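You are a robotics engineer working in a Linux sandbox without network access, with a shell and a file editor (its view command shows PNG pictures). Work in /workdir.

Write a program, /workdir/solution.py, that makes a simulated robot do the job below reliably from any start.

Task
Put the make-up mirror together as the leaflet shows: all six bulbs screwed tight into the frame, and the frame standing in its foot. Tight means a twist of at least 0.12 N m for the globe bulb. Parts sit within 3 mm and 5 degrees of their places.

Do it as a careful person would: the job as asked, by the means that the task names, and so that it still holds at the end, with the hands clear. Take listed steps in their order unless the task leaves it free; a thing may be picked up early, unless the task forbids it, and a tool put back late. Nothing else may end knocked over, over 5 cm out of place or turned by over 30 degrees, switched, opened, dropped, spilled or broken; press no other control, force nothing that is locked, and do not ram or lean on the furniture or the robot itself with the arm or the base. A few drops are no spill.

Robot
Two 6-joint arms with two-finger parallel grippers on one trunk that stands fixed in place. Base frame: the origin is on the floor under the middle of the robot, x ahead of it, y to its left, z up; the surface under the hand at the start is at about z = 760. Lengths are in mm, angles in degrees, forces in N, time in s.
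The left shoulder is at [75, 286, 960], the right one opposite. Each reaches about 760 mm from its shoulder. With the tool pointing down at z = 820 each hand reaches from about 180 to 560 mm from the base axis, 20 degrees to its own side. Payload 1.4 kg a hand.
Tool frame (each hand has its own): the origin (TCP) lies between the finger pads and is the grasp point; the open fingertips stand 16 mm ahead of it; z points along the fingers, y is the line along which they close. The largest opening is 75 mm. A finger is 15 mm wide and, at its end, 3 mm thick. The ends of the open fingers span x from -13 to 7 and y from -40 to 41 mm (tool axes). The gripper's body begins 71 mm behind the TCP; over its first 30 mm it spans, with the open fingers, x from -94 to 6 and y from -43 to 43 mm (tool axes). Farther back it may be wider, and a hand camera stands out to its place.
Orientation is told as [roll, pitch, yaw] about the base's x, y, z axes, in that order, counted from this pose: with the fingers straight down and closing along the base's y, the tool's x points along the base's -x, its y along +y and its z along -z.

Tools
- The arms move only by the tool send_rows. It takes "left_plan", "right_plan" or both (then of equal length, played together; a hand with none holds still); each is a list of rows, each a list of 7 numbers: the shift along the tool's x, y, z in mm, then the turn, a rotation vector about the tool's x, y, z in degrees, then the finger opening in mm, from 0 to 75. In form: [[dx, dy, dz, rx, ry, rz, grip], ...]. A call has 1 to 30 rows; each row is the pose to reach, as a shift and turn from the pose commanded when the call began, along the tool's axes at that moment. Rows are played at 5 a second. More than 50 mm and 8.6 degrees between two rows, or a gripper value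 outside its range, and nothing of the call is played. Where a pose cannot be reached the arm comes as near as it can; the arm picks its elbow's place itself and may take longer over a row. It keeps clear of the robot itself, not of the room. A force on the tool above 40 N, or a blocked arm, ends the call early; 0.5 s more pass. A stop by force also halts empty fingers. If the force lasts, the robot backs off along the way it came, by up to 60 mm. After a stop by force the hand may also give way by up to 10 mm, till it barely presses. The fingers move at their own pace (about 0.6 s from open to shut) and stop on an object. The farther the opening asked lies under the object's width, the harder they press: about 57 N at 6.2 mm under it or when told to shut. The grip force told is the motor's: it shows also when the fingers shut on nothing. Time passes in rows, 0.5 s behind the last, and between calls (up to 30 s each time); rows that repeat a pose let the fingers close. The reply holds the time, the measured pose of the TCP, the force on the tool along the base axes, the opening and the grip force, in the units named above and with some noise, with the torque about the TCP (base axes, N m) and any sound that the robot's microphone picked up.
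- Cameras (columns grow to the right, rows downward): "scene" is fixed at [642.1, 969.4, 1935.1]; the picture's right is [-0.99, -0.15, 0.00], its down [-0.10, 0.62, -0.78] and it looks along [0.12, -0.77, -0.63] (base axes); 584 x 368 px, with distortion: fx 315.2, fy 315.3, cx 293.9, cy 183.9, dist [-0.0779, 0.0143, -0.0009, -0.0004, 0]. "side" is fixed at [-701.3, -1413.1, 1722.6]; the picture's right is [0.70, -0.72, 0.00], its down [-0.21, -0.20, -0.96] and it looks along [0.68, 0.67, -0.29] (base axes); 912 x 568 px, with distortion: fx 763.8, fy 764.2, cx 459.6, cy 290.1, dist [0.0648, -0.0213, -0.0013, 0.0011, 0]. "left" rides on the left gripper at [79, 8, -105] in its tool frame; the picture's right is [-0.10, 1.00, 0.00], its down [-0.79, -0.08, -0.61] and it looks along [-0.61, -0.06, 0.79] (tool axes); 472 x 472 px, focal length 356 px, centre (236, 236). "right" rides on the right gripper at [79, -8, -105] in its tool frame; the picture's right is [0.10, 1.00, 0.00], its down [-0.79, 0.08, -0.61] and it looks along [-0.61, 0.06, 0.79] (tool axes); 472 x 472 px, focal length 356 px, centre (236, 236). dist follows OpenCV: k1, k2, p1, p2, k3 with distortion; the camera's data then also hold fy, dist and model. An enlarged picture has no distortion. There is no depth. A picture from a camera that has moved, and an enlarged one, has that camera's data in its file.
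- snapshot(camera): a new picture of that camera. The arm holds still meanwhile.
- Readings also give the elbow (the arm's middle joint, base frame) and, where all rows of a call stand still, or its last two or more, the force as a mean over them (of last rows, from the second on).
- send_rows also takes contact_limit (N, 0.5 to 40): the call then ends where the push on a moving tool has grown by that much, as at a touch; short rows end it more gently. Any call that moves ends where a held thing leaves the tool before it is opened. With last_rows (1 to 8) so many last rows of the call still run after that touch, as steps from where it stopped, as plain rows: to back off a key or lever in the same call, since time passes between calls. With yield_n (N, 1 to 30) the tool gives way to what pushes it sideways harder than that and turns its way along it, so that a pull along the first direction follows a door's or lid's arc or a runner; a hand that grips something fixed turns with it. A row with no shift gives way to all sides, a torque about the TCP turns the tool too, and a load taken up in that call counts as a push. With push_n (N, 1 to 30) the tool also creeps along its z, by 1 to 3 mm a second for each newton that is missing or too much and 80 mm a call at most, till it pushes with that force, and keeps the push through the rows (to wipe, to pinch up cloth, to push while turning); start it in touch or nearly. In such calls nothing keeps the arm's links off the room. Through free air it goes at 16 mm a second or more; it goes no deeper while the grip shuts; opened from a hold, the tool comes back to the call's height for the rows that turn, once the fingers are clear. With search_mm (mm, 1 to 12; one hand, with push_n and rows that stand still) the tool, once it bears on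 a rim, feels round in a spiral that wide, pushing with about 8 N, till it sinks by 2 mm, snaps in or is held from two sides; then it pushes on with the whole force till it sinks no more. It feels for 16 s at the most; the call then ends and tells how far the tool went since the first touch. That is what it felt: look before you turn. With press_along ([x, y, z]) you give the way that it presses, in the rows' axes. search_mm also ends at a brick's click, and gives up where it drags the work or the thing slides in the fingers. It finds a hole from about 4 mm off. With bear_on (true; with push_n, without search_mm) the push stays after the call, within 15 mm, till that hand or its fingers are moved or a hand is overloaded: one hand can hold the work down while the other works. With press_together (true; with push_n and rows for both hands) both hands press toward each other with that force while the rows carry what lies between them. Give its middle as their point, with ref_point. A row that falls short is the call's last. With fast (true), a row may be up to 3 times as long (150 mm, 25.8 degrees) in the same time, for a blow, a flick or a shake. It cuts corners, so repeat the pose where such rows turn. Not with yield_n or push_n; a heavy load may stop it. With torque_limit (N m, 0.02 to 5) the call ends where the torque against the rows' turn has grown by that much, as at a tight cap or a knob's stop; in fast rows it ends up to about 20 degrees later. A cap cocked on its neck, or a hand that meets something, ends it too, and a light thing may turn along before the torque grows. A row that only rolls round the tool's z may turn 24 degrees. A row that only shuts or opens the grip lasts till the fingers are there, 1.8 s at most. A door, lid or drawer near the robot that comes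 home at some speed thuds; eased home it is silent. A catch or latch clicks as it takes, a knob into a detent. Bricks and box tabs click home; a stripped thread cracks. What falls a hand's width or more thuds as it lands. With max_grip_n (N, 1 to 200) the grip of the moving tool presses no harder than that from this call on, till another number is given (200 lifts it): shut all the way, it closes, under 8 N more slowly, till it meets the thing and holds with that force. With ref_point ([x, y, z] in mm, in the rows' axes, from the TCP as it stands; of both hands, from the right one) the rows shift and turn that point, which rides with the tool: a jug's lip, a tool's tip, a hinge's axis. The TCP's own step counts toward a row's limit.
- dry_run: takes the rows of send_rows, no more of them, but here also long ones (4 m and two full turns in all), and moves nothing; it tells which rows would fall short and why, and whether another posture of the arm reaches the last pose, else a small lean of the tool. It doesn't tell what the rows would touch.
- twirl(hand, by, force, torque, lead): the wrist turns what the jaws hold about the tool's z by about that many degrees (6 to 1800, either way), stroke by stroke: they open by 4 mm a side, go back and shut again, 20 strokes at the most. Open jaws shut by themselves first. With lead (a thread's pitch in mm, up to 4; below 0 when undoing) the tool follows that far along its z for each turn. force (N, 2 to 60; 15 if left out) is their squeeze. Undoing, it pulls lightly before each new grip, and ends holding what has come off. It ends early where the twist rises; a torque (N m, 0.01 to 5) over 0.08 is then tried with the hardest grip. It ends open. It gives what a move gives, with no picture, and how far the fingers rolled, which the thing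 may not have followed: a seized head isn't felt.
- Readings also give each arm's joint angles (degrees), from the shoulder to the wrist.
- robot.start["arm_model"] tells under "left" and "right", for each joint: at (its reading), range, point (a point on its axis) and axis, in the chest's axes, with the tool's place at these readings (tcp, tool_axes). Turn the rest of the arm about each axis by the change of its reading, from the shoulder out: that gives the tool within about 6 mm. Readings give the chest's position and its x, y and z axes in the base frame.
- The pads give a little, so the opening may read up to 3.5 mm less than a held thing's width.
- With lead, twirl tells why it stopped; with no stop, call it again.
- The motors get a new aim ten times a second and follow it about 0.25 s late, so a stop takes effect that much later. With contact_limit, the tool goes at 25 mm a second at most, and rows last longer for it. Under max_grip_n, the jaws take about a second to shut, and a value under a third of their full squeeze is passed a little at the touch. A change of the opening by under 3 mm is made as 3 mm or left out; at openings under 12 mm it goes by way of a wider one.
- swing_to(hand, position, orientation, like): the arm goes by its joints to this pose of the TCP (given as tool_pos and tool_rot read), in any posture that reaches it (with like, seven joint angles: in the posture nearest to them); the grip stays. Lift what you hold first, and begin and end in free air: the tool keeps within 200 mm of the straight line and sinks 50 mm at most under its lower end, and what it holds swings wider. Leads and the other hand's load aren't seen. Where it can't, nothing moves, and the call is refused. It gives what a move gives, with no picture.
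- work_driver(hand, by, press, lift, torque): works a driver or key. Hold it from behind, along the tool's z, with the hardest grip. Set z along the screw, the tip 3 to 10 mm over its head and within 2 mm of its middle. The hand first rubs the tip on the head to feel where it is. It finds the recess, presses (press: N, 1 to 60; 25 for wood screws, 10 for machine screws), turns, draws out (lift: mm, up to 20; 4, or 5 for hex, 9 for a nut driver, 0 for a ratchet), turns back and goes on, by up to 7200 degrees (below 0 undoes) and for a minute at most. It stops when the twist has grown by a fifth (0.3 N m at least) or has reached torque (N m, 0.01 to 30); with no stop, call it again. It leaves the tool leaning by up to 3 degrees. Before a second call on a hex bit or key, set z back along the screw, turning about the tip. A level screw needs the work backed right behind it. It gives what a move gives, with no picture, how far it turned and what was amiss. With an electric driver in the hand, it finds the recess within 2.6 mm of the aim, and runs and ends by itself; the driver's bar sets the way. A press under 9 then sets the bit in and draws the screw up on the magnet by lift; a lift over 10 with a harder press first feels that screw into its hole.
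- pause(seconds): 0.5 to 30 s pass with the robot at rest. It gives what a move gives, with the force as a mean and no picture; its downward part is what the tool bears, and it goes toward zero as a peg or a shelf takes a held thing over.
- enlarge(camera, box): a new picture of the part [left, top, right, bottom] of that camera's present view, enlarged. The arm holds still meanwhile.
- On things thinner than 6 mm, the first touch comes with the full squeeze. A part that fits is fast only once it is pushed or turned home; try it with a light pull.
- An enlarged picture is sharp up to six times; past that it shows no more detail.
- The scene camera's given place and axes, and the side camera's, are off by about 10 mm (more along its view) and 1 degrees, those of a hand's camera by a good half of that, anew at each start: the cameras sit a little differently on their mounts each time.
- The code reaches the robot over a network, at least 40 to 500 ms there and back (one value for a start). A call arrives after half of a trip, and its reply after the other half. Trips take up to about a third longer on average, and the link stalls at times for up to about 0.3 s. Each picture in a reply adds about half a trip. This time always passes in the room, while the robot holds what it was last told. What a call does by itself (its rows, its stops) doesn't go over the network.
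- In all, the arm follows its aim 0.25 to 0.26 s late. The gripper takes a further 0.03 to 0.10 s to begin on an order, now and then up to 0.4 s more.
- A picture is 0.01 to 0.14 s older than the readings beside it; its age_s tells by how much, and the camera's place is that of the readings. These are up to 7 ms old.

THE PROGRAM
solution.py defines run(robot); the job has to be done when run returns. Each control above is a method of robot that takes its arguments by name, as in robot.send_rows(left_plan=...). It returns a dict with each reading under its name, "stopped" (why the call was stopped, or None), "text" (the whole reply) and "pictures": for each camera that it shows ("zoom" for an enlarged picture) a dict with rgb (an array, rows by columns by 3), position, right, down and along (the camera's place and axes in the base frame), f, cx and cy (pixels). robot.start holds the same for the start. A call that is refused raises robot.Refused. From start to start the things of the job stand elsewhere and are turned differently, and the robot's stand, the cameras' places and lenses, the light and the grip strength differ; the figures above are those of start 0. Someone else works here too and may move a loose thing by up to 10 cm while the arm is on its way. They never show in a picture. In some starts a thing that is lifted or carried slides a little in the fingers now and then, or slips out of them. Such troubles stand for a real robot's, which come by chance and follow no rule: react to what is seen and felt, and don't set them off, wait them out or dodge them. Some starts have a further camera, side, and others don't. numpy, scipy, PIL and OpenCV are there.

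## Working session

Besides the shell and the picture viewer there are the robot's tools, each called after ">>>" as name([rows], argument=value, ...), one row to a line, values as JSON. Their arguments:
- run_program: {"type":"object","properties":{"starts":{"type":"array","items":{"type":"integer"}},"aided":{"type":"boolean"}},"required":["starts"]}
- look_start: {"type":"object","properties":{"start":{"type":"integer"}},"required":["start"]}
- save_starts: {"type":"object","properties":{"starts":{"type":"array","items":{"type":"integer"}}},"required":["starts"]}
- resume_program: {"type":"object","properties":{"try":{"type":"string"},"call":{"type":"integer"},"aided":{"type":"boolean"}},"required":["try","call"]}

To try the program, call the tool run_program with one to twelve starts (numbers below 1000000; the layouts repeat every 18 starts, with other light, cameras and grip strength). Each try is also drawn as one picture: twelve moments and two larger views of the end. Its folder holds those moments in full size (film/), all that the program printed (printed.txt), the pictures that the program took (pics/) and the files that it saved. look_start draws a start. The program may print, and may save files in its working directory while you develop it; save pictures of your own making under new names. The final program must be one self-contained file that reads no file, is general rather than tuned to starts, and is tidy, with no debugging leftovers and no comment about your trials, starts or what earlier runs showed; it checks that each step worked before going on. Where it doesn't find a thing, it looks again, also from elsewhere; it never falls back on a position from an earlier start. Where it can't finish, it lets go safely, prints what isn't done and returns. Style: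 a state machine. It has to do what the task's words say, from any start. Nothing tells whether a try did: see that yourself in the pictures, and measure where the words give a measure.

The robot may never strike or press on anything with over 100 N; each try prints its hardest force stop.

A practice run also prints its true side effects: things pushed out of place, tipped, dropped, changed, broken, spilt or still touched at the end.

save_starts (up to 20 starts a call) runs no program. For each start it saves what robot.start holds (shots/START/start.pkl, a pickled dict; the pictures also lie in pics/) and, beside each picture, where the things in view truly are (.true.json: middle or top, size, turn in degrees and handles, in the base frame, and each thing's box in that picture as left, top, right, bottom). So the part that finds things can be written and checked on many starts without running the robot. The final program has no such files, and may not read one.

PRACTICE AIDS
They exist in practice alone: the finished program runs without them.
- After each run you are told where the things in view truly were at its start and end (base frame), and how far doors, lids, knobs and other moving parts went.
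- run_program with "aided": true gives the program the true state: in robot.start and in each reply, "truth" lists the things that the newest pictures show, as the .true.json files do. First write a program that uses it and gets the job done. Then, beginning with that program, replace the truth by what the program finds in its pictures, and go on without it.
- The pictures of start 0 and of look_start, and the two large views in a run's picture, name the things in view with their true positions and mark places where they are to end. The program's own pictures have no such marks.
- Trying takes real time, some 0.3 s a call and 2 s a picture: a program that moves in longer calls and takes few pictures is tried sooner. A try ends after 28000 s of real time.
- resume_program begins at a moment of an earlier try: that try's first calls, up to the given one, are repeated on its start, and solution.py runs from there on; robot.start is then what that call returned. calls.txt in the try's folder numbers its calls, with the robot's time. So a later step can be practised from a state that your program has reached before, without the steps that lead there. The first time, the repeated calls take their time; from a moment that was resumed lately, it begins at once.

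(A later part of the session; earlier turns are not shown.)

```bash
cd /workdir/dev; cat plan.py space.py world.py dbg.py dbg2.py
```

```text
# ---------------------------------------------------------------- choosing grasps

HELD = np.array([-3.0, 0.0, 7.0])     # where a globe sits between the fingers
SLANT = 28.0                          # degrees between the fingers and the axis of a bulb that is screwed
BULB_OPENING, ROLL_OPENING = 46.0, 54.0
APPROACH = pose(p=(0, 0, -55))
HOLES = [(x, y, TRAY_TOP + 15) for x in (35, -35) for y in (-65, 0, 65)]   # globes that rest on the tray's holes
HANDOVER = [(x, y, GLOBE) for x in (-85, -35) for y in (85, 30, -25)]
UNREADY = 50.0


def slanted(slant=SLANT):
    """The pose, in the tool's axes, of a bulb that is held for screwing."""
    return pose(rot(Y, -slant), HELD)


def grasp_room(arm, T, solids):
    """The least gap on the way into the grasp T and up out of it."""
    room = arm.room(T, solids, BULB_OPENING) if T[2, 2] < -0.4 else -99.0
    for way, spare in ((T @ pose(p=-15 * Z), 0), (T @ APPROACH, 6), (shifted(T, 50 * Z), 6)):
        if room > -9:
            room = min(room, arm.room(way, solids, BULB_OPENING) - spare)
    return room


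def screwing_grasp(arm, B, solids):
    """A tool pose that takes the bulb as it has to be held for screwing, or None."""
    for gap, slant, spin in product((0, -3), (SLANT, 32, 24, 36), (0, -20, 20, -45, 45, -90, 90, -135, 135, 180)):
        T = B @ pose(rot(Z, spin)) @ inv(slanted(slant))
        if grasp_room(arm, T, solids) > gap:
            return T
    return None


def any_grasps(arm, B, solids):
    """Pairs of a rating and a tool pose that takes the bulb by its globe, the best first."""
    grasps = []
    for yaw, tilt, lean, deep in product(range(-135, 136, 15), (-15, 0, 15, 30, 45), (0, -25, 25), (7, 11)):
        R = tilted(yaw, tilt) @ rot(X, lean)
        skew = abs(R[:, 1] @ B[:3, 2])
        if skew < 0.55:
            T = pose(R, B[:3, 3] - R @ (-2, 0, deep))
            room = grasp_room(arm, T, solids)
            if room > -8:
                grasps.append((min(room, 4) - abs(tilt - 15) / 40 - abs(lean) / 20 - 3 * skew - (deep - 7) / 2, T))
    return sorted(grasps, key=lambda grasp: -grasp[0])


def setting_down(arm, held, B, solids):
    """The most upright tool pose that gives the held bulb the pose B and keeps clear, or None."""
    poses = sorted((B @ pose(rot(Z, spin)) @ inv(held) for spin in range(0, 360, 20)), key=lambda T: T[2, 2])
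    return next((T for T in poses[:3] if grasp_room(arm, T, solids) > 0), None)


class Planner(Bench):
    """Chooses how the bulbs are laid out, and how the left hand turns them."""

    def finished(self):
        """The furniture, and the mirror as it will stand."""
        return self.furniture() + self.mirror(self.mark('foot') @ STANDING, range(len(SOCKETS)))

    def awkwardness(self, B, solids):
        """Under UNREADY where a bulb lies out of the way and can be taken for screwing."""
        azimuth, elevation = bearing(B[:3, 2])
        cost = abs(azimuth + 10) / 15 + abs(elevation + 16) / 10 + np.linalg.norm(B[:3, 3] - self.mark('tray')[:3, 3]) / 40
        aside = abs(apply(inv(self.mark('foot')), B[:3, 3])[1]) > 155
        return cost if aside and screwing_grasp(self.left, B, solids) is not None else cost + UNREADY

    def resting_places(self, but=None):
        """Pairs of an awkwardness and a free pose for a bulb, the least awkward first."""
        others, places = self.strays(but), []
        solids, near = self.finished() + others, self.mirror() + others
        middles = [*apply(self.mark('tray'), HOLES), *apply(self.board, HANDOVER)]
        for middle, azimuth, elevation in product(middles, range(-100, 81, 15), (-16, 18)):
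            B = bulb_pose(middle, heading(azimuth, elevation))
            if all(solid.gap(placed(B, BULB_BALLS)) > 9 for solid in near):
                astray = [moved(B, np.array([0, 0, turn, 0, 0, 0])) for turn in (-9, 9)]
                places.append((max(self.awkwardness(each, solids) for each in astray), B))
        return sorted(places, key=lambda place: place[0])

    def best_move(self, arm, B, limit):
        """A rating, grasp, place and release for laying a bulb less awkwardly than limit; or None."""
        solids = self.furniture() + self.mirror() + self.strays(B)
        grasps = any_grasps(arm, B, solids)
        places = [place for place in self.resting_places(B) if place[0] < limit - 1] if grasps else []
        moves = []
        for rating, T in grasps[:40]:
            if moves and rating < max(move[0] for move in moves):
                break
            for cost, place in places:
                release = setting_down(arm, inv(T) @ B, place, solids)
                if release is not None:
                    moves.append((rating - 0.3 * min(cost, 12) - 6 * (1 + release[2, 2]), T, place, release))
                    break
        return max(moves, key=lambda move: move[0], default=None)

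    def urgency(self, B):
        """Low for a bulb that is hemmed in by the tray or the foot, but not by other bulbs."""
        globe = np.array([[*B[:3, 3], GLOBE]])
        fixed, movable = ([solid.gap(globe) for solid in solids] for solids in (self.furniture()[-1:] + self.mirror(), self.strays(B)))
        return min(30, *fixed) - 1.5 * min([25, *movable])

    def on_axis(self, socket, out):
        """The point on a socket's axis so far out of its mouth."""
        return apply(self.mark('frame'), SOCKETS[socket] - out * X)

    def facing(self, point, roll, held):
        """The tool's pose that has the held bulb's globe at the point, and its axis square to the frame."""
        axis = held[:3, 2]
        across = unit(Y - axis * axis[1])
        return (pose(self.mark('frame')[:3, :3] @ rot(X, roll) @ rot(Y, 90), point)
                @ inv(pose(np.column_stack([np.cross(across, axis), across, axis]), held[:3, 3])))

    def stroke_range(self, socket, held):
        """The rolls about a socket's axis between which the left hand turns a bulb."""
        solids = self.furniture() + self.mirror(fitted=self.fitted - {socket}) + self.strays()

        def free(roll):
            for out in (18, 45):
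                T = self.facing(self.on_axis(socket, out), roll, held)
                q = self.world.readings('left', T)
                if self.left.room(T, solids, ROLL_OPENING) < 2 or q[4] > 156 or q[2] < 36:
                    return False
            return True

        rolls = {roll for roll in range(-110, 61, 5) if free(roll)}
        for span in range(85, 29, -5):
            starts = [roll for roll in rolls if rolls >= set(range(roll, roll + span + 1, 5))]
            if starts:
                start = min(starts, key=lambda roll: abs(roll + 70))
                return start, start + span
        raise Trouble('the left hand has no room to turn the bulb')


# ---------------------------------------------------------------- clearance

FINGER = np.array([[-8, 0, 16], [5, 0, 17], [5, 3, 17], [6, 8, -11],
                   [6, 0, -71], [-94, 0, -71], [6, 32, -60], [-94, 8, -71.0]])


@lru_cache
def hand_balls(opening):
    """Balls (x, y, z, radius) that cover the gripper and its camera, in the tool's axes."""
    finger = np.vstack([np.linspace(FINGER[a], FINGER[b], n) for a, b, n in ((0, 5, 12), (2, 3, 4), (3, 6, 5), (0, 6, 6))])
    finger = np.column_stack([finger + [0, opening / 2, 0], np.full(len(finger), 2.0)])
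    body = [[x, y, -86, 19] for x in (-80, -44, -8) for y in (-42, -14, 14, 42)]
    rest = [[-44, 0, -125, 38], [-44, 0, -166, 48], [20, 0, -108, 12], [50, 0, -110, 12], [85, 0, -113, 30]]
    return np.vstack([finger, finger * [1, -1, 1, 1], body, rest])


BULB_BALLS = np.array([[0, 0, 0, GLOBE], [0, 0, 17, NECK], [0, 0, 28, 7]])
FRAME_BALLS = np.array([[-4, y, z, 17] for y in range(-75, 76, 25) for z in range(-90, 91, 30)]
                       + [[0, y, z, 8] for y in (-18, 0, 18) for z in (-115, -130, -143)], float)
SHAPES = {'bulb': BULB_BALLS, 'frame': FRAME_BALLS}


def placed(T, balls):
    return np.column_stack([apply(T, balls[:, :3]), balls[:, 3]])


def fitted_balls(sockets):
    """Balls that cover the bulbs in these sockets, in the frame's axes."""
    return np.array([ball for k in sockets for ball in placed(bulb_pose(SOCKETS[k] - 24 * X, X), BULB_BALLS)]).reshape(-1, 4)


def limb_balls(hand, q):
    """Balls that cover the elbow and forearm, in the base frame."""
    shoulder, elbow, wrist = (T[:3, 3] for T in links(hand, q)[1:4])
    centres = np.vstack([np.linspace(shoulder, elbow, 5)[3:4], np.linspace(elbow, wrist, 6)])
    return np.column_stack([centres, np.full(len(centres), 45.0)])


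class Box:
    def __init__(self, T, low, high):
        self.inverse, self.middle, self.half = inv(T), np.add(low, high) / 2, np.subtract(high, low) / 2

    def gap(self, balls):
        d = abs(apply(self.inverse, balls[:, :3]) - self.middle) - self.half
        return (np.linalg.norm(np.maximum(d, 0), axis=1) + np.minimum(d.max(1), 0) - balls[:, 3]).min()


class Balls:
    def __init__(self, balls, margin=0.0):
        self.balls = balls + [0, 0, 0, margin]

    def gap(self, balls):
        return (cdist(balls[:, :3], self.balls[:, :3]) - balls[:, 3:] - self.balls[:, 3]).min()


def shortest_route(nodes, passable):
    """The shortest chain from the first to the last of these joint readings whose links are passable."""
    cost = cdist(nodes * JOINT_WEIGHT, nodes * JOINT_WEIGHT) + 10
    queue, reached = [(0.0, 0.0, [0])], set()
    while queue:
        _, spent, chain = heapq.heappop(queue)
        i = chain[-1]
        if i in reached or (i and not passable(nodes[chain[-2]], nodes[i])):
            continue
        if i == len(nodes) - 1:
            return nodes[chain[1:]]
        reached.add(i)
        for j in set(range(len(nodes))) - reached:
            heapq.heappush(queue, (spent + cost[i, j] + cost[j, -1], spent + cost[i, j], chain + [j]))
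    return None


# ---------------------------------------------------------------- where things are

class World:
    """A Kalman filter over the errors of both arms' readings and the poses of the landmarks."""

    ARM_SPREAD = np.repeat([2.5, 2.5, 1.0, 8.0, 0.6, 0.8], 3)   # joints, shoulder turn and shift, tool turn and shift
    ARMS = {'left': slice(0, 18), 'right': slice(18, 36)}
    MARKS = {'foot': slice(36, 42), 'frame': slice(42, 48), 'tray': slice(48, 54)}

    def __init__(self):
        self.x = np.zeros(54)
        self.P = np.diag(np.concatenate([self.ARM_SPREAD, self.ARM_SPREAD, np.ones(18)]) ** 2)
        self.nominal = {}

    def _errors(self, hand, x):
        a = (self.x if x is None else x)[self.ARMS[hand]]
        return a[:6], pose(p=SHOULDER[hand]) @ nudge(a[6:12]) @ pose(p=-SHOULDER[hand]), nudge(a[12:])

    def tool(self, hand, q, x=None):
        """The true pose of the tool at the joint readings q."""
        offsets, base, tip = self._errors(hand, x)
        return base @ links(hand, q + offsets)[-1] @ tip

    def readings(self, hand, T):
        """The joint readings at which the tool truly has the pose T, or None."""
        offsets, base, tip = self._errors(hand, None)
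        q = joints(hand, inv(base) @ T @ inv(tip))
        return None if q is None else q - offsets

    def place(self, name, T, spread):
        """Starts a landmark anew at about this pose."""
        s = self.MARKS[name]
        self.nominal[name], self.x[s], self.P[s], self.P[:, s] = T, 0, 0, 0
        self.P[s, s] = np.diag(np.square(spread))

    def loosen(self, name, spread):
        """Allows that a landmark has moved by about so much."""
        s = self.MARKS[name]
        self.P[s, s] += np.diag(np.square(spread))

    def drift(self, hand, degrees):
        """Allows that an arm's errors have changed with its posture."""
        joint = np.r_[self.ARMS[hand]][:6]
        self.P[joint, joint] += degrees ** 2

    def mark(self, name, x=None):
        return moved(self.nominal[name], (self.x if x is None else x)[self.MARKS[name]])

    def observe(self, hand, q, eye, name, fit, gate=6.0):
        """Takes in a landmark's pose as a hand camera saw it, unless it is more than gate
        standard deviations off; returns that distance."""
        def miss(x):
            return difference(fit.C, eye @ inv(self.tool(hand, q, x)) @ self.mark(name, x))

        lever = np.eye(6)
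        lever[3:, :3] = np.radians(np.cross(np.eye(3), fit.C[:3, 3] - eye[:3, 3]).T)
        noise = 2 * fit.covariance + lever @ np.diag(np.repeat([0.12, 0.4], 3) ** 2) @ lever.T
        x = self.x
        for _ in range(3):
            r, H = miss(x), np.zeros((6, len(x)))
            for i in np.r_[self.ARMS[hand], self.MARKS[name]]:
                H[:, i] = (r - miss(x + 0.01 * np.eye(len(x))[i])) / 0.01
            r = r + H @ (x - self.x)
            weight = np.linalg.inv(H @ self.P @ H.T + noise)
            gain = self.P @ H.T @ weight
            x = self.x + gain @ r
        distance = float(np.sqrt(r @ weight @ r))
        if distance < gate:
            self.x, self.P = x, self.P - gain @ H @ self.P
            self.P = (self.P + self.P.T) / 2
        return distance


# ======== debugging layer (not part of the final program)
import pickle, time
np.set_printoptions(precision=2,suppress=True,linewidth=200)
LOG=[]
import builtins
_DBG=open('dbg.txt','w'); _TAIL=[]
def print(*a,**k):
    s=' '.join(map(str,a)); _DBG.write(s+'\n'); _DBG.flush()
    if not s.startswith(' ') and ' call ' not in s: builtins.print(s[:150])
_call=Link.call
def _logcall(s,name,**kw):
    r=_call(s,name,**kw)
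    e={k:v for k,v in s.now.items() if k not in('pictures','arm_model')}; e.update(call=name,kw=kw); LOG.append(e)
    extra=[l for l in r['text'].split('\n') if not l.startswith(('time_s','left_','right_','chest','left joints','right joints','truth','head pan'))]
    if r['stopped'] or (extra and name not in('snapshot','enlarge')): print('  #',len(LOG),name,'STOP' if r['stopped'] else '',' | '.join(extra)[:300])
    return r
Link.call=_logcall
CAMS={}
_view=Arm.view
def _logview(a):
    v=_view(a); CAMS[len(LOG)]=dict(hand=a.hand,camera=a.camera,eye=a.eye,opening=a.opening,q=a.q); return v
Arm.view=_logview
_observe=World.observe
def _logobs(w,hand,q,eye,name,fit,gate=6.0):
    before=difference(w.tool(hand,q)@inv(eye)@fit.C,w.mark(name))
    d=_observe(w,hand,q,eye,name,fit,gate)
    if VERBOSE or d>4: print(f'  obs #{len(LOG)} {hand} {name} share {fit.share:.2f} n {fit.count} d {d:.1f}{" REJECTED" if d>=gate else ""} off',before,'res',difference(w.tool(hand,q)@inv(eye)@fit.C,w.mark(name))[3:])
    return d
World.observe=_logobs
VERBOSE=False
def show(a,tag='',T=None):
    print(f"{tag} #{len(LOG)} t={a.link.now['time_s']} {a.hand}",a.tool[:3,3],'' if T is None else difference(a.tool,T),'lag',a.aim-a.q,'F',a.reading('ft_force'),'M',a.reading('moment'),'open',a.opening,a.reading('grasp_force'))
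def truth(b,tag='',key='pink'):
    print(tag,[(t['name'][-5:],t['centre'],t['yaw'],t['tilt']) for t in b.link.now.get('truth',[]) if key in t['name'] or ('bulb' in t['name'] and t['centre'][2]>830)])
def _plain(o): return {k:v for k,v in vars(o).items() if not isinstance(v,(Link,World,Arm,Bench)) and not callable(v)}
def keep(b,tag,**k):
    d=dict(bench=_plain(b),world=_plain(b.world),left=_plain(b.left),right=_plain(b.right),**k)
    pickle.dump(d,open(f'state_{tag}.pkl','wb')); print('KEEP',tag,'call',len(LOG)+globals().get('BASE',0))
def restore(b,d):
    for k,o in(('bench',b),('world',b.world),('left',b.left),('right',b.right)): vars(o).update(d[k])
def dump():
    pickle.dump(LOG,open('log.pkl','wb')); pickle.dump(CAMS,open('cams.pkl','wb'))

# ---- debugging of the job
def _wrap(cls,name,after=None):
    f=getattr(cls,name)
    def g(s,*a,**k):
        r=f(s,*a,**k)
        if after: after(s,r,*a,**k)
        return r
    g.__name__=name; setattr(cls,name,g)
def _b(j,B): return '(%d,%d,%d %d/%d)'%(*apply(inv(j.board),B[:3,3]).round(),*bearing(B[:3,2]).round())
def _p(*a): print(' ',f'#{len(LOG)}',*a)
_wrap(Job,'scan',lambda j,r:_p('scan',*[_b(j,B) for B in j.loose]))
_wrap(Job,'look_again',lambda j,r,arm,B:_p(arm.hand,'again',_b(j,B),_b(j,r)))
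_wrap(Job,'pick',lambda j,r,arm,B,T:_p('picked',arm.held[:3,3],'meant',apply(inv(T),B[:3,3]),'open',arm.opening,'z',T[:3,2],'axis',arm.held[:3,2]))
_wrap(Job,'put_down',lambda j,r,arm,pl,T:_p('put',_b(j,pl),'tilt %d'%np.degrees(np.arccos(-T[2,2]))))
_wrap(Job,'check_frame_hold',lambda j,r:_p('frame hold',difference(COLLAR_GRASP@j.right.held@COLLAR,COLLAR),j.right.opening))
_wrap(Job,'see_tongue',lambda j,r,f:_p('tongue',difference(r@TONGUE_CORNER,pose(None,(5.4,-25,32))),'F',j.right.reading('ft_force')))
_wrap(Job,'check_standing',lambda j,r:_p('standing',difference(j.mark('frame'),j.mark('foot')@STANDING)))
_wrap(Job,'watch',lambda j,r,k,h:_p('watch',k,bearing(j.on_axis(k,20)-j.right.camera[:3,3]),round(np.linalg.norm(j.on_axis(k,20)-j.right.camera[:3,3])),j.stroke_range(k,h)))
_wrap(Job,'roll_shift',lambda j,r,k,a,b:_p('shift',r))
_wrap(Job,'see_bulb',lambda j,r,k,with_axis=0:_p('bulb',r[:3,3]-SOCKETS[k],'tip',(apply(r,34*Z)-SOCKETS[k])[1:],'hold',j.left.held[:3,3],'slant %.1f side %.1f'%(np.degrees(np.arctan2(-j.left.held[0,2],j.left.held[2,2])),np.degrees(j.left.held[1,2]))))
_wrap(Job,'line_up',lambda j,r,k,roll:_p('lined up, error',r))
_wrap(Job,'depth',lambda j,r,k:_p('depth %.1f'%r))
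_wrap(Job,'screw',lambda j,r:_p('twists',np.array(j.twists[j.socket])))
def _plainjob(j):
    d=_plain(j); d['arm']=j.arm and j.arm.hand; return d
def keepjob(j,state):
    n=len(LOG)+globals().get('BASE',0)
    pickle.dump(dict(bench=_plainjob(j),world=_plain(j.world),left=_plain(j.left),right=_plain(j.right),state=state,call=n),open(f'state_{n}.pkl','wb')); return n
def _state(name):
    f=getattr(Job,name)
    def g(j):
        if name!='choose': print(name,'call',keepjob(j,name),'t',j.link.now['time_s'],'cpu %d'%time.process_time())
        return f(j)
    g.__name__=name; setattr(Job,name,g)
for _n in('survey','choose','move_bulb','take_frame','stand_frame','fetch','start_bulb','screw','check','recover','give_up','undo'):
    if hasattr(Job,_n): _state(_n)
def run(robot):
    global BASE
    j=Job(robot); state='survey'
    if 'STATE' in globals() and robot.start['time_s']>1:
        restore(j,STATE); j.arm=j.arm and getattr(j,j.arm); state=STATE['state']; BASE=STATE['call']; j.troubles=TROUBLES if 'TROUBLES' in globals() else 0
        if 'PATCH' in globals(): PATCH(j)
    try: j.run(getattr(j,state))
    except SystemExit: pass
    finally: keepjob(j,'recover'); dump()
```

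```bash
cd /workdir/dev; ./mk.sh dbg.py dbg2.py; wc ../solution.py; cat lib.py shc.py res.sh
```

```text
 1981 11976 97396 ../solution.py
import json,glob,pickle,time,sys
for f in('kin','vis','bulb','space','world','arm','bench'): exec(open(f'/workdir/dev/{f}.py').read())
import os
if os.path.exists('/workdir/dev/job.py'): exec(open('/workdir/dev/plan.py').read()); exec(open('/workdir/dev/job.py').read())
np.set_printoptions(precision=2,suppress=True,linewidth=200)
def rundir(r):
    r=str(r); return glob.glob(f'/workdir/runs/{int(r.split("_")[0]):03d}_start{r.split("_")[1] if "_" in r else "*"}')[0]
def load(f):
    d=json.load(open(f[:-4]+'.json')); d['rgb']=cv2.imread(f)[:,:,::-1]; return View(d)
def logof(r): return pickle.load(open(rundir(r)+'/log.pkl','rb'))
def pics(r):
    d=rundir(r); L=logof(r)
    f=sorted([x for x in glob.glob(d+'/pics/*.png') if '/000_' not in x],key=lambda x:int(x.split('/')[-1].split('_')[0]))
    S=[(i+1,e) for i,e in enumerate(L) if e['call'] in('snapshot','enlarge')]
    return {i:(x,e) for x,(i,e) in zip(f[-len(S):],S)}
def cams(r): return pickle.load(open(rundir(r)+'/cams.pkl','rb'))
def draw(v,M,C,k=2,im=None):
    if im is None: im=cv2.resize(v.rgb.astype(np.uint8)[:,:,::-1],None,fx=k,fy=k,interpolation=cv2.INTER_CUBIC)
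    _,uv,n=image_edges(v,M,C); off,ok=find_edges(v,M,uv,n,2); ok&=abs(off)<1.2
    for p,o,s in zip(uv,ok,v.shows(uv)): cv2.circle(im,tuple(np.clip((p*k+(k-1)/2)*8,-1e5,1e5).astype(int)),10,(0,255,0) if o else (0,0,255) if s else (255,0,0),-1,cv2.LINE_AA,3)
    return im
def drawb(v,cam,T,k=2,im=None): return draw(v,bulb_outline(apply(inv(T),cam[:3,3])),inv(cam)@T,k,im)
from sheet import sheet
def tile(ims,cols,size=None,f='/workdir/tmp/a.png'):
    size=size or ims[0].shape[1]; ims=[cv2.resize(i,(size,size*i.shape[0]//i.shape[1]),interpolation=cv2.INTER_AREA) for i in ims]
    ims+=[ims[0]*0]*(-len(ims)%cols); cv2.imwrite(f,np.vstack([np.hstack(ims[i:i+cols]) for i in range(0,len(ims),cols)]))
class FakeRobot:
    def __init__(s,e): s.start=e
def bench(r,tag='end',at=-1):
    b=Bench(FakeRobot(logof(r)[at])); d=pickle.load(open(rundir(r)+f'/state_{tag}.pkl','rb'))
    for k,o in(('bench',b),('world',b.world),('left',b.left),('right',b.right)): vars(o).update(d[k])
    b.saved=d; return b
def sight(r,i,P=None,C=None):
    P=P or pics(r); C=C or cams(r); c=C[max(k for k in C if k<=i)]; v=load(P[i][0])
    for side in (1,-1):
        finger=(FINGER+[0,c['opening']/2,0])*[1,side,1]; v.hide(apply(c['eye'],finger[:6])); v.hide(apply(c['eye'],finger[[0,3,4,5,6,7]]))
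    v.hide(apply(c['eye'],[[x,y,z] for x in(-94,4) for y in(-70,70) for z in(-62,-75)]))
    return v,c['camera']
def job(r,tag,at=None):
    L=logof(r); b=Job(FakeRobot(L[-1] if at is None else L[at-1])); d=pickle.load(open(rundir(r)+f'/state_{tag}.pkl','rb'))
    for k,o in(('bench',b),('world',b.world),('left',b.left),('right',b.right)): vars(o).update(d[k])
    b.L=L; return b
def up(im): return im[::-1,::-1].copy()
import sys
from lib import *
r=sys.argv[1]; P=pics(r); a,b=int(sys.argv[2]),int(sys.argv[3]); flt=sys.argv[6] if len(sys.argv)>6 else ''
ims=[]
for i in sorted(P):
    if a<=i<=b and flt in P[i][0].split('/')[-1]:
        im=cv2.resize(cv2.imread(P[i][0])[::-1,::-1].copy(),(int(sys.argv[5]),)*2,interpolation=cv2.INTER_AREA); cv2.putText(im,f'#{i}',(3,16),0,0.6,(0,255,255),1); ims.append(im)
print(len(ims)); tile(ims,int(sys.argv[4]))
#!/bin/bash
cd /workdir/dev; python3 - "$@" <<'P'
import sys,glob,base64
d=glob.glob(f'/workdir/runs/{int(sys.argv[1].split("_")[0]):03d}_start{sys.argv[1].split("_")[1] if "_" in sys.argv[1] else "*"}')[0]
open('st.py','w').write('import base64,pickle\nSTATE=pickle.loads(base64.b64decode(%r))\n'%base64.b64encode(open(f'{d}/state_{sys.argv[2]}.pkl','rb').read()))
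P
```

>>> run_program(starts=[20,23,24,25,36,37])

```text
start 20: the program ran to its end; ended at 1287 s after 722 calls; force stops 0; side effects: glam foot tipped; picture: runs/046_start20/film.png
truly, at the start (base frame, mm): pink mirror frame middle [515.0, -208.0, 818.0], turned 180.0 degrees; globe bulb middle [404.0, 41.0, 783.0], turned -90.0 degrees; globe bulb middle [500.0, 386.0, 783.0], turned 53.0 degrees; globe bulb middle [400.0, 176.0, 785.0], turned 44.0 degrees; globe bulb middle [427.0, 316.0, 785.0], turned -50.0 degrees; globe bulb middle [477.0, 58.0, 786.0], turned -58.0 degrees; globe bulb middle [460.0, 130.0, 786.0], turned 111.0 degrees; mirror kit board middle [515.0, 30.0, 782.0], turned -90.0 degrees; pink mirror foot middle [575.0, 30.0, 785.0], turned -90.0 degrees
truly, at the end (base frame, mm): pink mirror frame middle [527.0, 126.0, 834.0], turned 159.0 degrees; globe bulb middle [559.0, 253.0, 800.0], turned 36.0 degrees; globe bulb middle [500.0, 386.0, 783.0], turned 53.0 degrees; globe bulb middle [474.0, 177.0, 813.0], turned -138.0 degrees; globe bulb middle [448.0, 113.0, 799.0], turned -168.0 degrees; globe bulb middle [512.0, 205.0, 801.0], turned 53.0 degrees; globe bulb middle [499.0, 242.0, 821.0], turned 154.0 degrees; pink mirror foot middle [484.0, 15.0, 816.0], turned 160.0 degrees; mirror kit board middle [515.0, 30.0, 782.0], turned -90.0 degrees
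start_bulb: the bulb is not to be seen before its socket
recover: a bulb is no longer where it lay
survey: the frame is not to be seen
survey: the frame is not to be seen
survey: the frame is not to be seen
survey: the frame is not to be seen
survey: the frame is not to be seen
survey: the frame is not to be seen
survey: the frame is not to be seen
Not done: 4 bulbs are not screwed tight, and the mirror is unchecked.

start 23: the program ran to its end; ended at 2946 s after 1490 calls; force stops 0; side effects: none; picture: runs/046_start23/film.png
truly, at the start (base frame, mm): pink mirror frame middle [465.0, -358.0, 818.0], turned 180.0 degrees; globe bulb middle [413.0, 266.0, 783.0], turned 155.0 degrees; globe bulb middle [351.0, 146.0, 783.0], turned -58.0 degrees; globe bulb middle [401.0, -138.0, 785.0], turned -38.0 degrees; globe bulb middle [399.0, -39.0, 786.0], turned -114.0 degrees; globe bulb middle [353.0, 41.0, 786.0], turned 78.0 degrees; globe bulb middle [545.0, 75.0, 783.0], turned -74.0 degrees; mirror kit board middle [465.0, -120.0, 782.0], turned -90.0 degrees; pink mirror foot middle [525.0, -120.0, 785.0], turned -90.0 degrees
truly, at the end (base frame, mm): pink mirror frame middle [516.0, -121.0, 904.0], turned -90.0 degrees; globe bulb middle [488.0, -53.0, 926.0], turned 63.0 degrees; globe bulb middle [491.0, -189.0, 856.0], turned -90.0 degrees; globe bulb middle [490.0, -53.0, 856.0], turned -91.0 degrees; globe bulb middle [485.0, -53.0, 996.0], turned -90.0 degrees; globe bulb middle [488.0, -189.0, 926.0], turned 98.0 degrees; globe bulb middle [485.0, -189.0, 996.0], turned -90.0 degrees; mirror kit board middle [466.0, -120.0, 782.0], turned -90.0 degrees; pink mirror foot middle [527.0, -121.0, 785.0], turned -90.0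 degrees
start_bulb: the frame is not where it was
The mirror stands in its foot, with all six bulbs tight.

start 24: the program ran to its end; ended at 2103 s after 886 calls; force stops 0; side effects: none; picture: runs/046_start24/film.png
truly, at the start (base frame, mm): pink mirror frame middle [465.0, -258.0, 818.0], turned 180.0 degrees; globe bulb middle [333.0, 159.0, 780.0], turned -178.0 degrees; globe bulb middle [381.0, 96.0, 783.0], turned 31.0 degrees; globe bulb middle [392.0, 352.0, 786.0], turned -7.0 degrees; globe bulb middle [375.0, 255.0, 786.0], turned 25.0 degrees; globe bulb middle [501.0, 89.0, 786.0], turned 111.0 degrees; globe bulb middle [417.0, -39.0, 786.0], turned 137.0 degrees; mirror kit board middle [465.0, -20.0, 782.0], turned -90.0 degrees; pink mirror foot middle [525.0, -20.0, 785.0], turned -90.0 degrees; mirror kit leaflet middle [693.0, -20.0, 893.0], turned -90.0 degrees
truly, at the end (base frame, mm): pink mirror frame middle [515.0, -21.0, 904.0], turned -89.0 degrees; globe bulb middle [435.0, 277.0, 799.0], turned 114.0 degrees; globe bulb middle [508.0, 204.0, 800.0], turned -48.0 degrees; globe bulb middle [509.0, 268.0, 800.0], turned -53.0 degrees; globe bulb middle [438.0, 145.0, 800.0], turned -36.0 degrees; globe bulb middle [489.0, -90.0, 856.0], turned -89.0 degrees; globe bulb middle [501.0, 132.0, 800.0], turned -159.0 degrees; mirror kit board middle [465.0, -20.0, 782.0], turned -90.0 degrees; pink mirror foot middle [525.0, -21.0, 785.0], turned -89.0 degrees; mirror kit leaflet middle [693.0, -20.0, 893.0], turned -90.0 degrees
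move_bulb: the bulb is not where it should be
fetch: the bulb is not where it should be
fetch: the bulb is not where it should be
fetch: the bulb is not where it should be
fetch: the bulb is not where it should be
fetch: the bulb is not where it should be
fetch: the bulb is not where it should be
fetch: the bulb is not where it should be
fetch: the bulb is not where it should be
Not done: 5 bulbs are not screwed tight, and the mirror is unchecked.

start 25: the program ran to its end; ended at 3714 s after 1949 calls; force stops 0; side effects: none; picture: runs/046_start25/film.png
truly, at the start (base frame, mm): pink mirror frame middle [415.0, -208.0, 818.0], turned 180.0 degrees; globe bulb middle [323.0, 241.0, 783.0], turned -63.0 degrees; globe bulb middle [310.0, 90.0, 783.0], turned -162.0 degrees; globe bulb middle [311.0, 336.0, 786.0], turned 112.0 degrees; globe bulb middle [495.0, 402.0, 786.0], turned -141.0 degrees; globe bulb middle [385.0, 403.0, 786.0], turned 118.0 degrees; globe bulb middle [384.0, 2.0, 786.0], turned -60.0 degrees; mirror kit board middle [415.0, 30.0, 782.0], turned -90.0 degrees; pink mirror foot middle [475.0, 30.0, 785.0], turned -90.0 degrees; mirror kit leaflet middle [643.0, 30.0, 893.0], turned -90.0 degrees
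truly, at the end (base frame, mm): pink mirror frame middle [465.0, 29.0, 904.0], turned -89.0 degrees; globe bulb middle [441.0, -40.0, 856.0], turned -89.0 degrees; globe bulb middle [435.0, 96.0, 926.0], turned -89.0 degrees; globe bulb middle [438.0, -40.0, 926.0], turned -87.0 degrees; globe bulb middle [435.0, -40.0, 996.0], turned -90.0 degrees; globe bulb middle [432.0, 96.0, 996.0], turned 78.0 degrees; mirror kit board middle [416.0, 30.0, 782.0], turned -90.0 degrees
screw: the bulb is not where it should be
survey: the left camera gets no view of [534. -70. 790.]
screw: the bulb does not get tight
screw: stopped in row 17 (left hand): the held thing left the tool; the commanded pose is now the measured one
screw: the left arm fell short
The mirror stands in its foot, with all six bulbs tight.

start 36: the program ran to its end; ended at 2665 s after 1550 calls; force stops 0; side effects: none; picture: runs/046_start36/film.png
truly, at the start (base frame, mm): pink mirror frame middle [415.0, -308.0, 818.0], turned 180.0 degrees; globe bulb middle [417.0, 321.0, 782.0], turned 10.0 degrees; globe bulb middle [315.0, 122.0, 783.0], turned -58.0 degrees; globe bulb middle [320.0, 279.0, 785.0], turned 38.0 degrees; globe bulb middle [499.0, 134.0, 783.0], turned 52.0 degrees; globe bulb middle [381.0, -57.0, 786.0], turned 96.0 degrees; globe bulb middle [317.0, -59.0, 786.0], turned -93.0 degrees; mirror kit board middle [415.0, -70.0, 782.0], turned -90.0 degrees; pink mirror foot middle [475.0, -70.0, 785.0], turned -90.0 degrees; mirror kit leaflet middle [643.0, -70.0, 893.0], turned -90.0 degrees
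truly, at the end (base frame, mm): pink mirror frame middle [465.0, -69.0, 904.0], turned -88.0 degrees; globe bulb middle [431.0, -2.0, 996.0], turned -86.0 degrees; globe bulb middle [441.0, -138.0, 856.0], turned -88.0 degrees; globe bulb middle [436.0, -2.0, 856.0], turned -87.0 degrees; globe bulb middle [433.0, -2.0, 926.0], turned -84.0 degrees; globe bulb middle [436.0, -138.0, 996.0], turned -86.0 degrees; globe bulb middle [439.0, -138.0, 926.0], turned -91.0 degrees; pink mirror foot middle [475.0, -69.0, 785.0], turned -88.0 degrees; mirror kit board middle [416.0, -70.0, 782.0], turned -90.0 degrees
fetch: the bulb is not where it should be
start_bulb: the bulb is not to be seen before its socket
start_bulb: the cap does not go into the socket
The mirror stands in its foot, with all six bulbs tight.

start 37: the program ran to its end; ended at 2713 s after 1404 calls; force stops 0; side effects: none; picture: runs/046_start37/film.png
truly, at the start (base frame, mm): pink mirror frame middle [465.0, -208.0, 818.0], turned 180.0 degrees; globe bulb middle [436.0, 369.0, 783.0], turned 168.0 degrees; globe bulb middle [357.0, 101.0, 783.0], turned -79.0 degrees; globe bulb middle [378.0, 31.0, 786.0], turned -14.0 degrees; globe bulb middle [546.0, 335.0, 789.0], turned -28.0 degrees; globe bulb middle [450.0, -1.0, 786.0], turned -77.0 degrees; globe bulb middle [558.0, 180.0, 783.0], turned 67.0 degrees
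truly, at the end (base frame, mm): pink mirror frame middle [514.0, 31.0, 904.0], turned -89.0 degrees; globe bulb middle [487.0, -38.0, 926.0], turned -86.0 degrees; globe bulb middle [486.0, 98.0, 856.0], turned -88.0 degrees; globe bulb middle [483.0, 98.0, 926.0], turned -87.0 degrees; globe bulb middle [481.0, 98.0, 996.0], turned 88.0 degrees; globe bulb middle [489.0, -38.0, 856.0], turned -92.0 degrees; globe bulb middle [484.0, -38.0, 996.0], turned 89.0 degrees
fetch: the bulb is not where it should be
fetch: the bulb is not where it should be
The mirror stands in its foot, with all six bulbs tight.
```

```bash
cd /workdir/runs; cut -c1-200 046_start20/dbg.txt | tail -75
```

```text
  #232 lined up, error [-1.95 -2.18 -0.1 ]
  #236 bulb [-31.35  -2.1   -1.7 ] tip [-2.5  -0.03] hold [-0.52 -0.21  4.31] slant 29.2 side -0.2
  #240 bulb [-31.71  -0.97  -1.99] tip [-1.81 -0.63] hold [-0.28 -0.27  4.11] slant 29.2 side -0.2
  #244 bulb [-32.33   0.68  -2.25] tip [-0.41 -0.92] hold [-0.61 -0.41  4.16] slant 29.2 side -0.2
  #248 bulb [-29.26   0.06  -0.44] tip [-0.29  0.85] hold [-0.53 -0.28  3.95] slant 29.2 side -0.2
screw call 252 t 518.4 cpu 102
  #261 depth 28.7
  #288 depth 26.7
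  #315 depth 24.6
  #326 depth 24.0
  #337 depth 23.4
  #347 depth 22.7
  #356 depth 22.3
  #367 depth 22.2
  #378 depth 22.3
  #383 twists [0.2  0.19 0.21 0.12 0.21 0.18 0.18 0.2  0.18 0.22 0.32 0.34 0.43]
fetch call 383 t 731.3 cpu 108
  #388 left again (-43,281,33 -61/-18) (-39,281,34 -60/-18)
  #396 picked [-5.04 -0.1   4.07] meant [-3. -0.  7.] open 32.2 z [ 0.35 -0.6  -0.72] axis [-0.47 -0.    0.88]
start_bulb call 396 t 758.1 cpu 111
  #398 watch 3 [ 64.08 -15.54] 337 (-70, 15)
  #403 shift [ 0.3  -0.82  1.8 ]
  #407 bulb [-49.08   1.02  -1.38] tip [-0.63 -1.47] hold [-5.21  0.3   3.49] slant 25.6 side -0.8
  #414 bulb [-38.24   1.18  -3.12] tip [ 1.25 -3.2 ] hold [-4.95  0.26  3.09] slant 25.6 side -0.8
  #421 bulb [-40.35  -0.9   -1.88] tip [-1.12 -1.8 ] hold [-4.76  0.1   3.24] slant 25.6 side -0.8
  #425 bulb [-39.56  -0.23   0.83] tip [-0.19  0.89] hold [-5.32  0.1   3.49] slant 25.6 side -0.8
  #425 lined up, error [-0.13 -0.66  1.76]
  #429 bulb [-33.18  -0.49   4.65] tip [-0.48  7.76] hold [-5.96  0.13  4.18] slant 25.6 side -0.8
  #433 bulb [-28.52   0.77  -0.23] tip [0.26 1.36] hold [-5.2   0.17  2.83] slant 25.6 side -0.8
screw call 437 t 814.2 cpu 116
  #446 depth 28.5
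  #473 depth 26.5
  #500 depth 24.6
  #511 depth 24.2
  #522 depth 23.3
  #533 depth 22.7
  #544 depth 22.3
  #555 depth 22.4
  #560 twists [0.19 0.2  0.15 0.16 0.18 0.19 0.19 0.2  0.07 0.31 0.34 0.41]
fetch call 560 t 1016.2 cpu 123
  obs #565 left tray share 0.83 n 135 d 4.4 off [-0.57 -1.12 -0.42  1.89  1.95 -1.59] res [ 0.86  0.4  -0.9 ]
  #565 left again (-41,233,32 -13/-15) (-37,228,33 -12/-15)
  #574 picked [-0.61 -0.21  6.79] meant [-3. -0.  7.] open 32.5 z [ 0.71 -0.16 -0.69] axis [-0.47 -0.    0.88]
start_bulb call 574 t 1044.7 cpu 126
  #576 watch 5 [ 65.   -15.18] 340 (-70, 15)
  #581 shift [ 0.   -0.23  2.52]
  #585 bulb [-48.33   0.36  -1.94] tip [-0.72 -1.99] hold [-0.66 -0.3   6.5 ] slant 26.3 side -0.7
  #589 bulb [-39.74   0.27   0.35] tip [-0.12  0.58] hold [-0.59  0.36  6.83] slant 26.3 side -0.7
  #589 lined up, error [1.17 0.02 0.02]
start_bulb: the bulb is not to be seen before its socket
recover call 593 t 1070.2 cpu 129
recover: a bulb is no longer where it lay
recover call 609 t 1103.8 cpu 132
survey call 613 t 1107.7 cpu 132
survey: the frame is not to be seen
recover call 624 t 1127.9 cpu 138
survey call 628 t 1132.7 cpu 138
survey: the frame is not to be seen
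recover call 639 t 1152.7 cpu 143
survey call 643 t 1157.5 cpu 143
survey: the frame is not to be seen
recover call 654 t 1177.5 cpu 149
survey call 658 t 1182.0 cpu 149
survey: the frame is not to be seen
recover call 669 t 1202.3 cpu 154
survey call 673 t 1207.0 cpu 154
survey: the frame is not to be seen
recover call 684 t 1227.7 cpu 160
survey call 688 t 1232.6 cpu 160
survey: the frame is not to be seen
recover call 699 t 1253.3 cpu 166
survey call 703 t 1258.1 cpu 166
survey: the frame is not to be seen
give_up call 714 t 1278.6 cpu 172
Not done: 4 bulbs are not screwed tight, and the mirror is unchecked.
```

View /workdir/runs/046_start20/film.png

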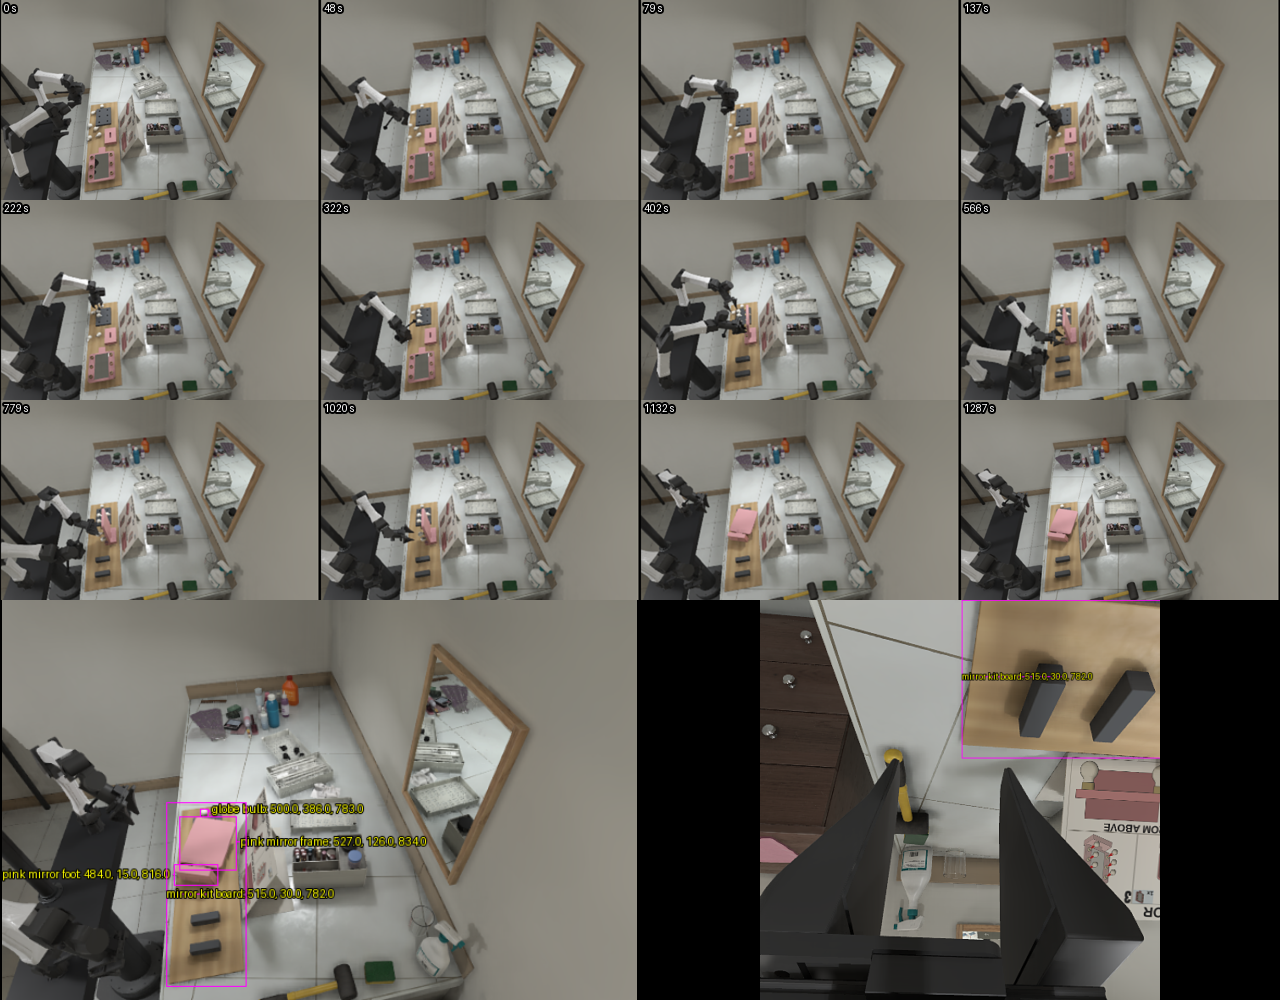

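```bash
cd /workdir/dev; python3 shc.py 46_20 586 612 4 330; sed -n 590,612p ../runs/046_start20/calls.txt | cut -c1-150
```

```text
8
590 1070.2 s send_rows
591 1070.3 s snapshot
592 1070.7 s snapshot
593 1071.0 s enlarge
594 1072.4 s swing_to
595 1074.7 s send_rows
596 1075.8 s send_rows
597 1076.6 s swing_to
598 1082.9 s send_rows
599 1083.0 s snapshot
600 1086.2 s send_rows
601 1087.9 s send_rows
602 1089.5 s send_rows
603 1092.2 s send_rows
604 1093.3 s send_rows
605 1094.2 s swing_to
606 1096.6 s send_rows
607 1100.3 s send_rows
608 1103.8 s send_rows
609 1103.9 s snapshot
610 1105.2 s send_rows
611 1106.0 s swing_to
612 1106.8 s send_rows
```

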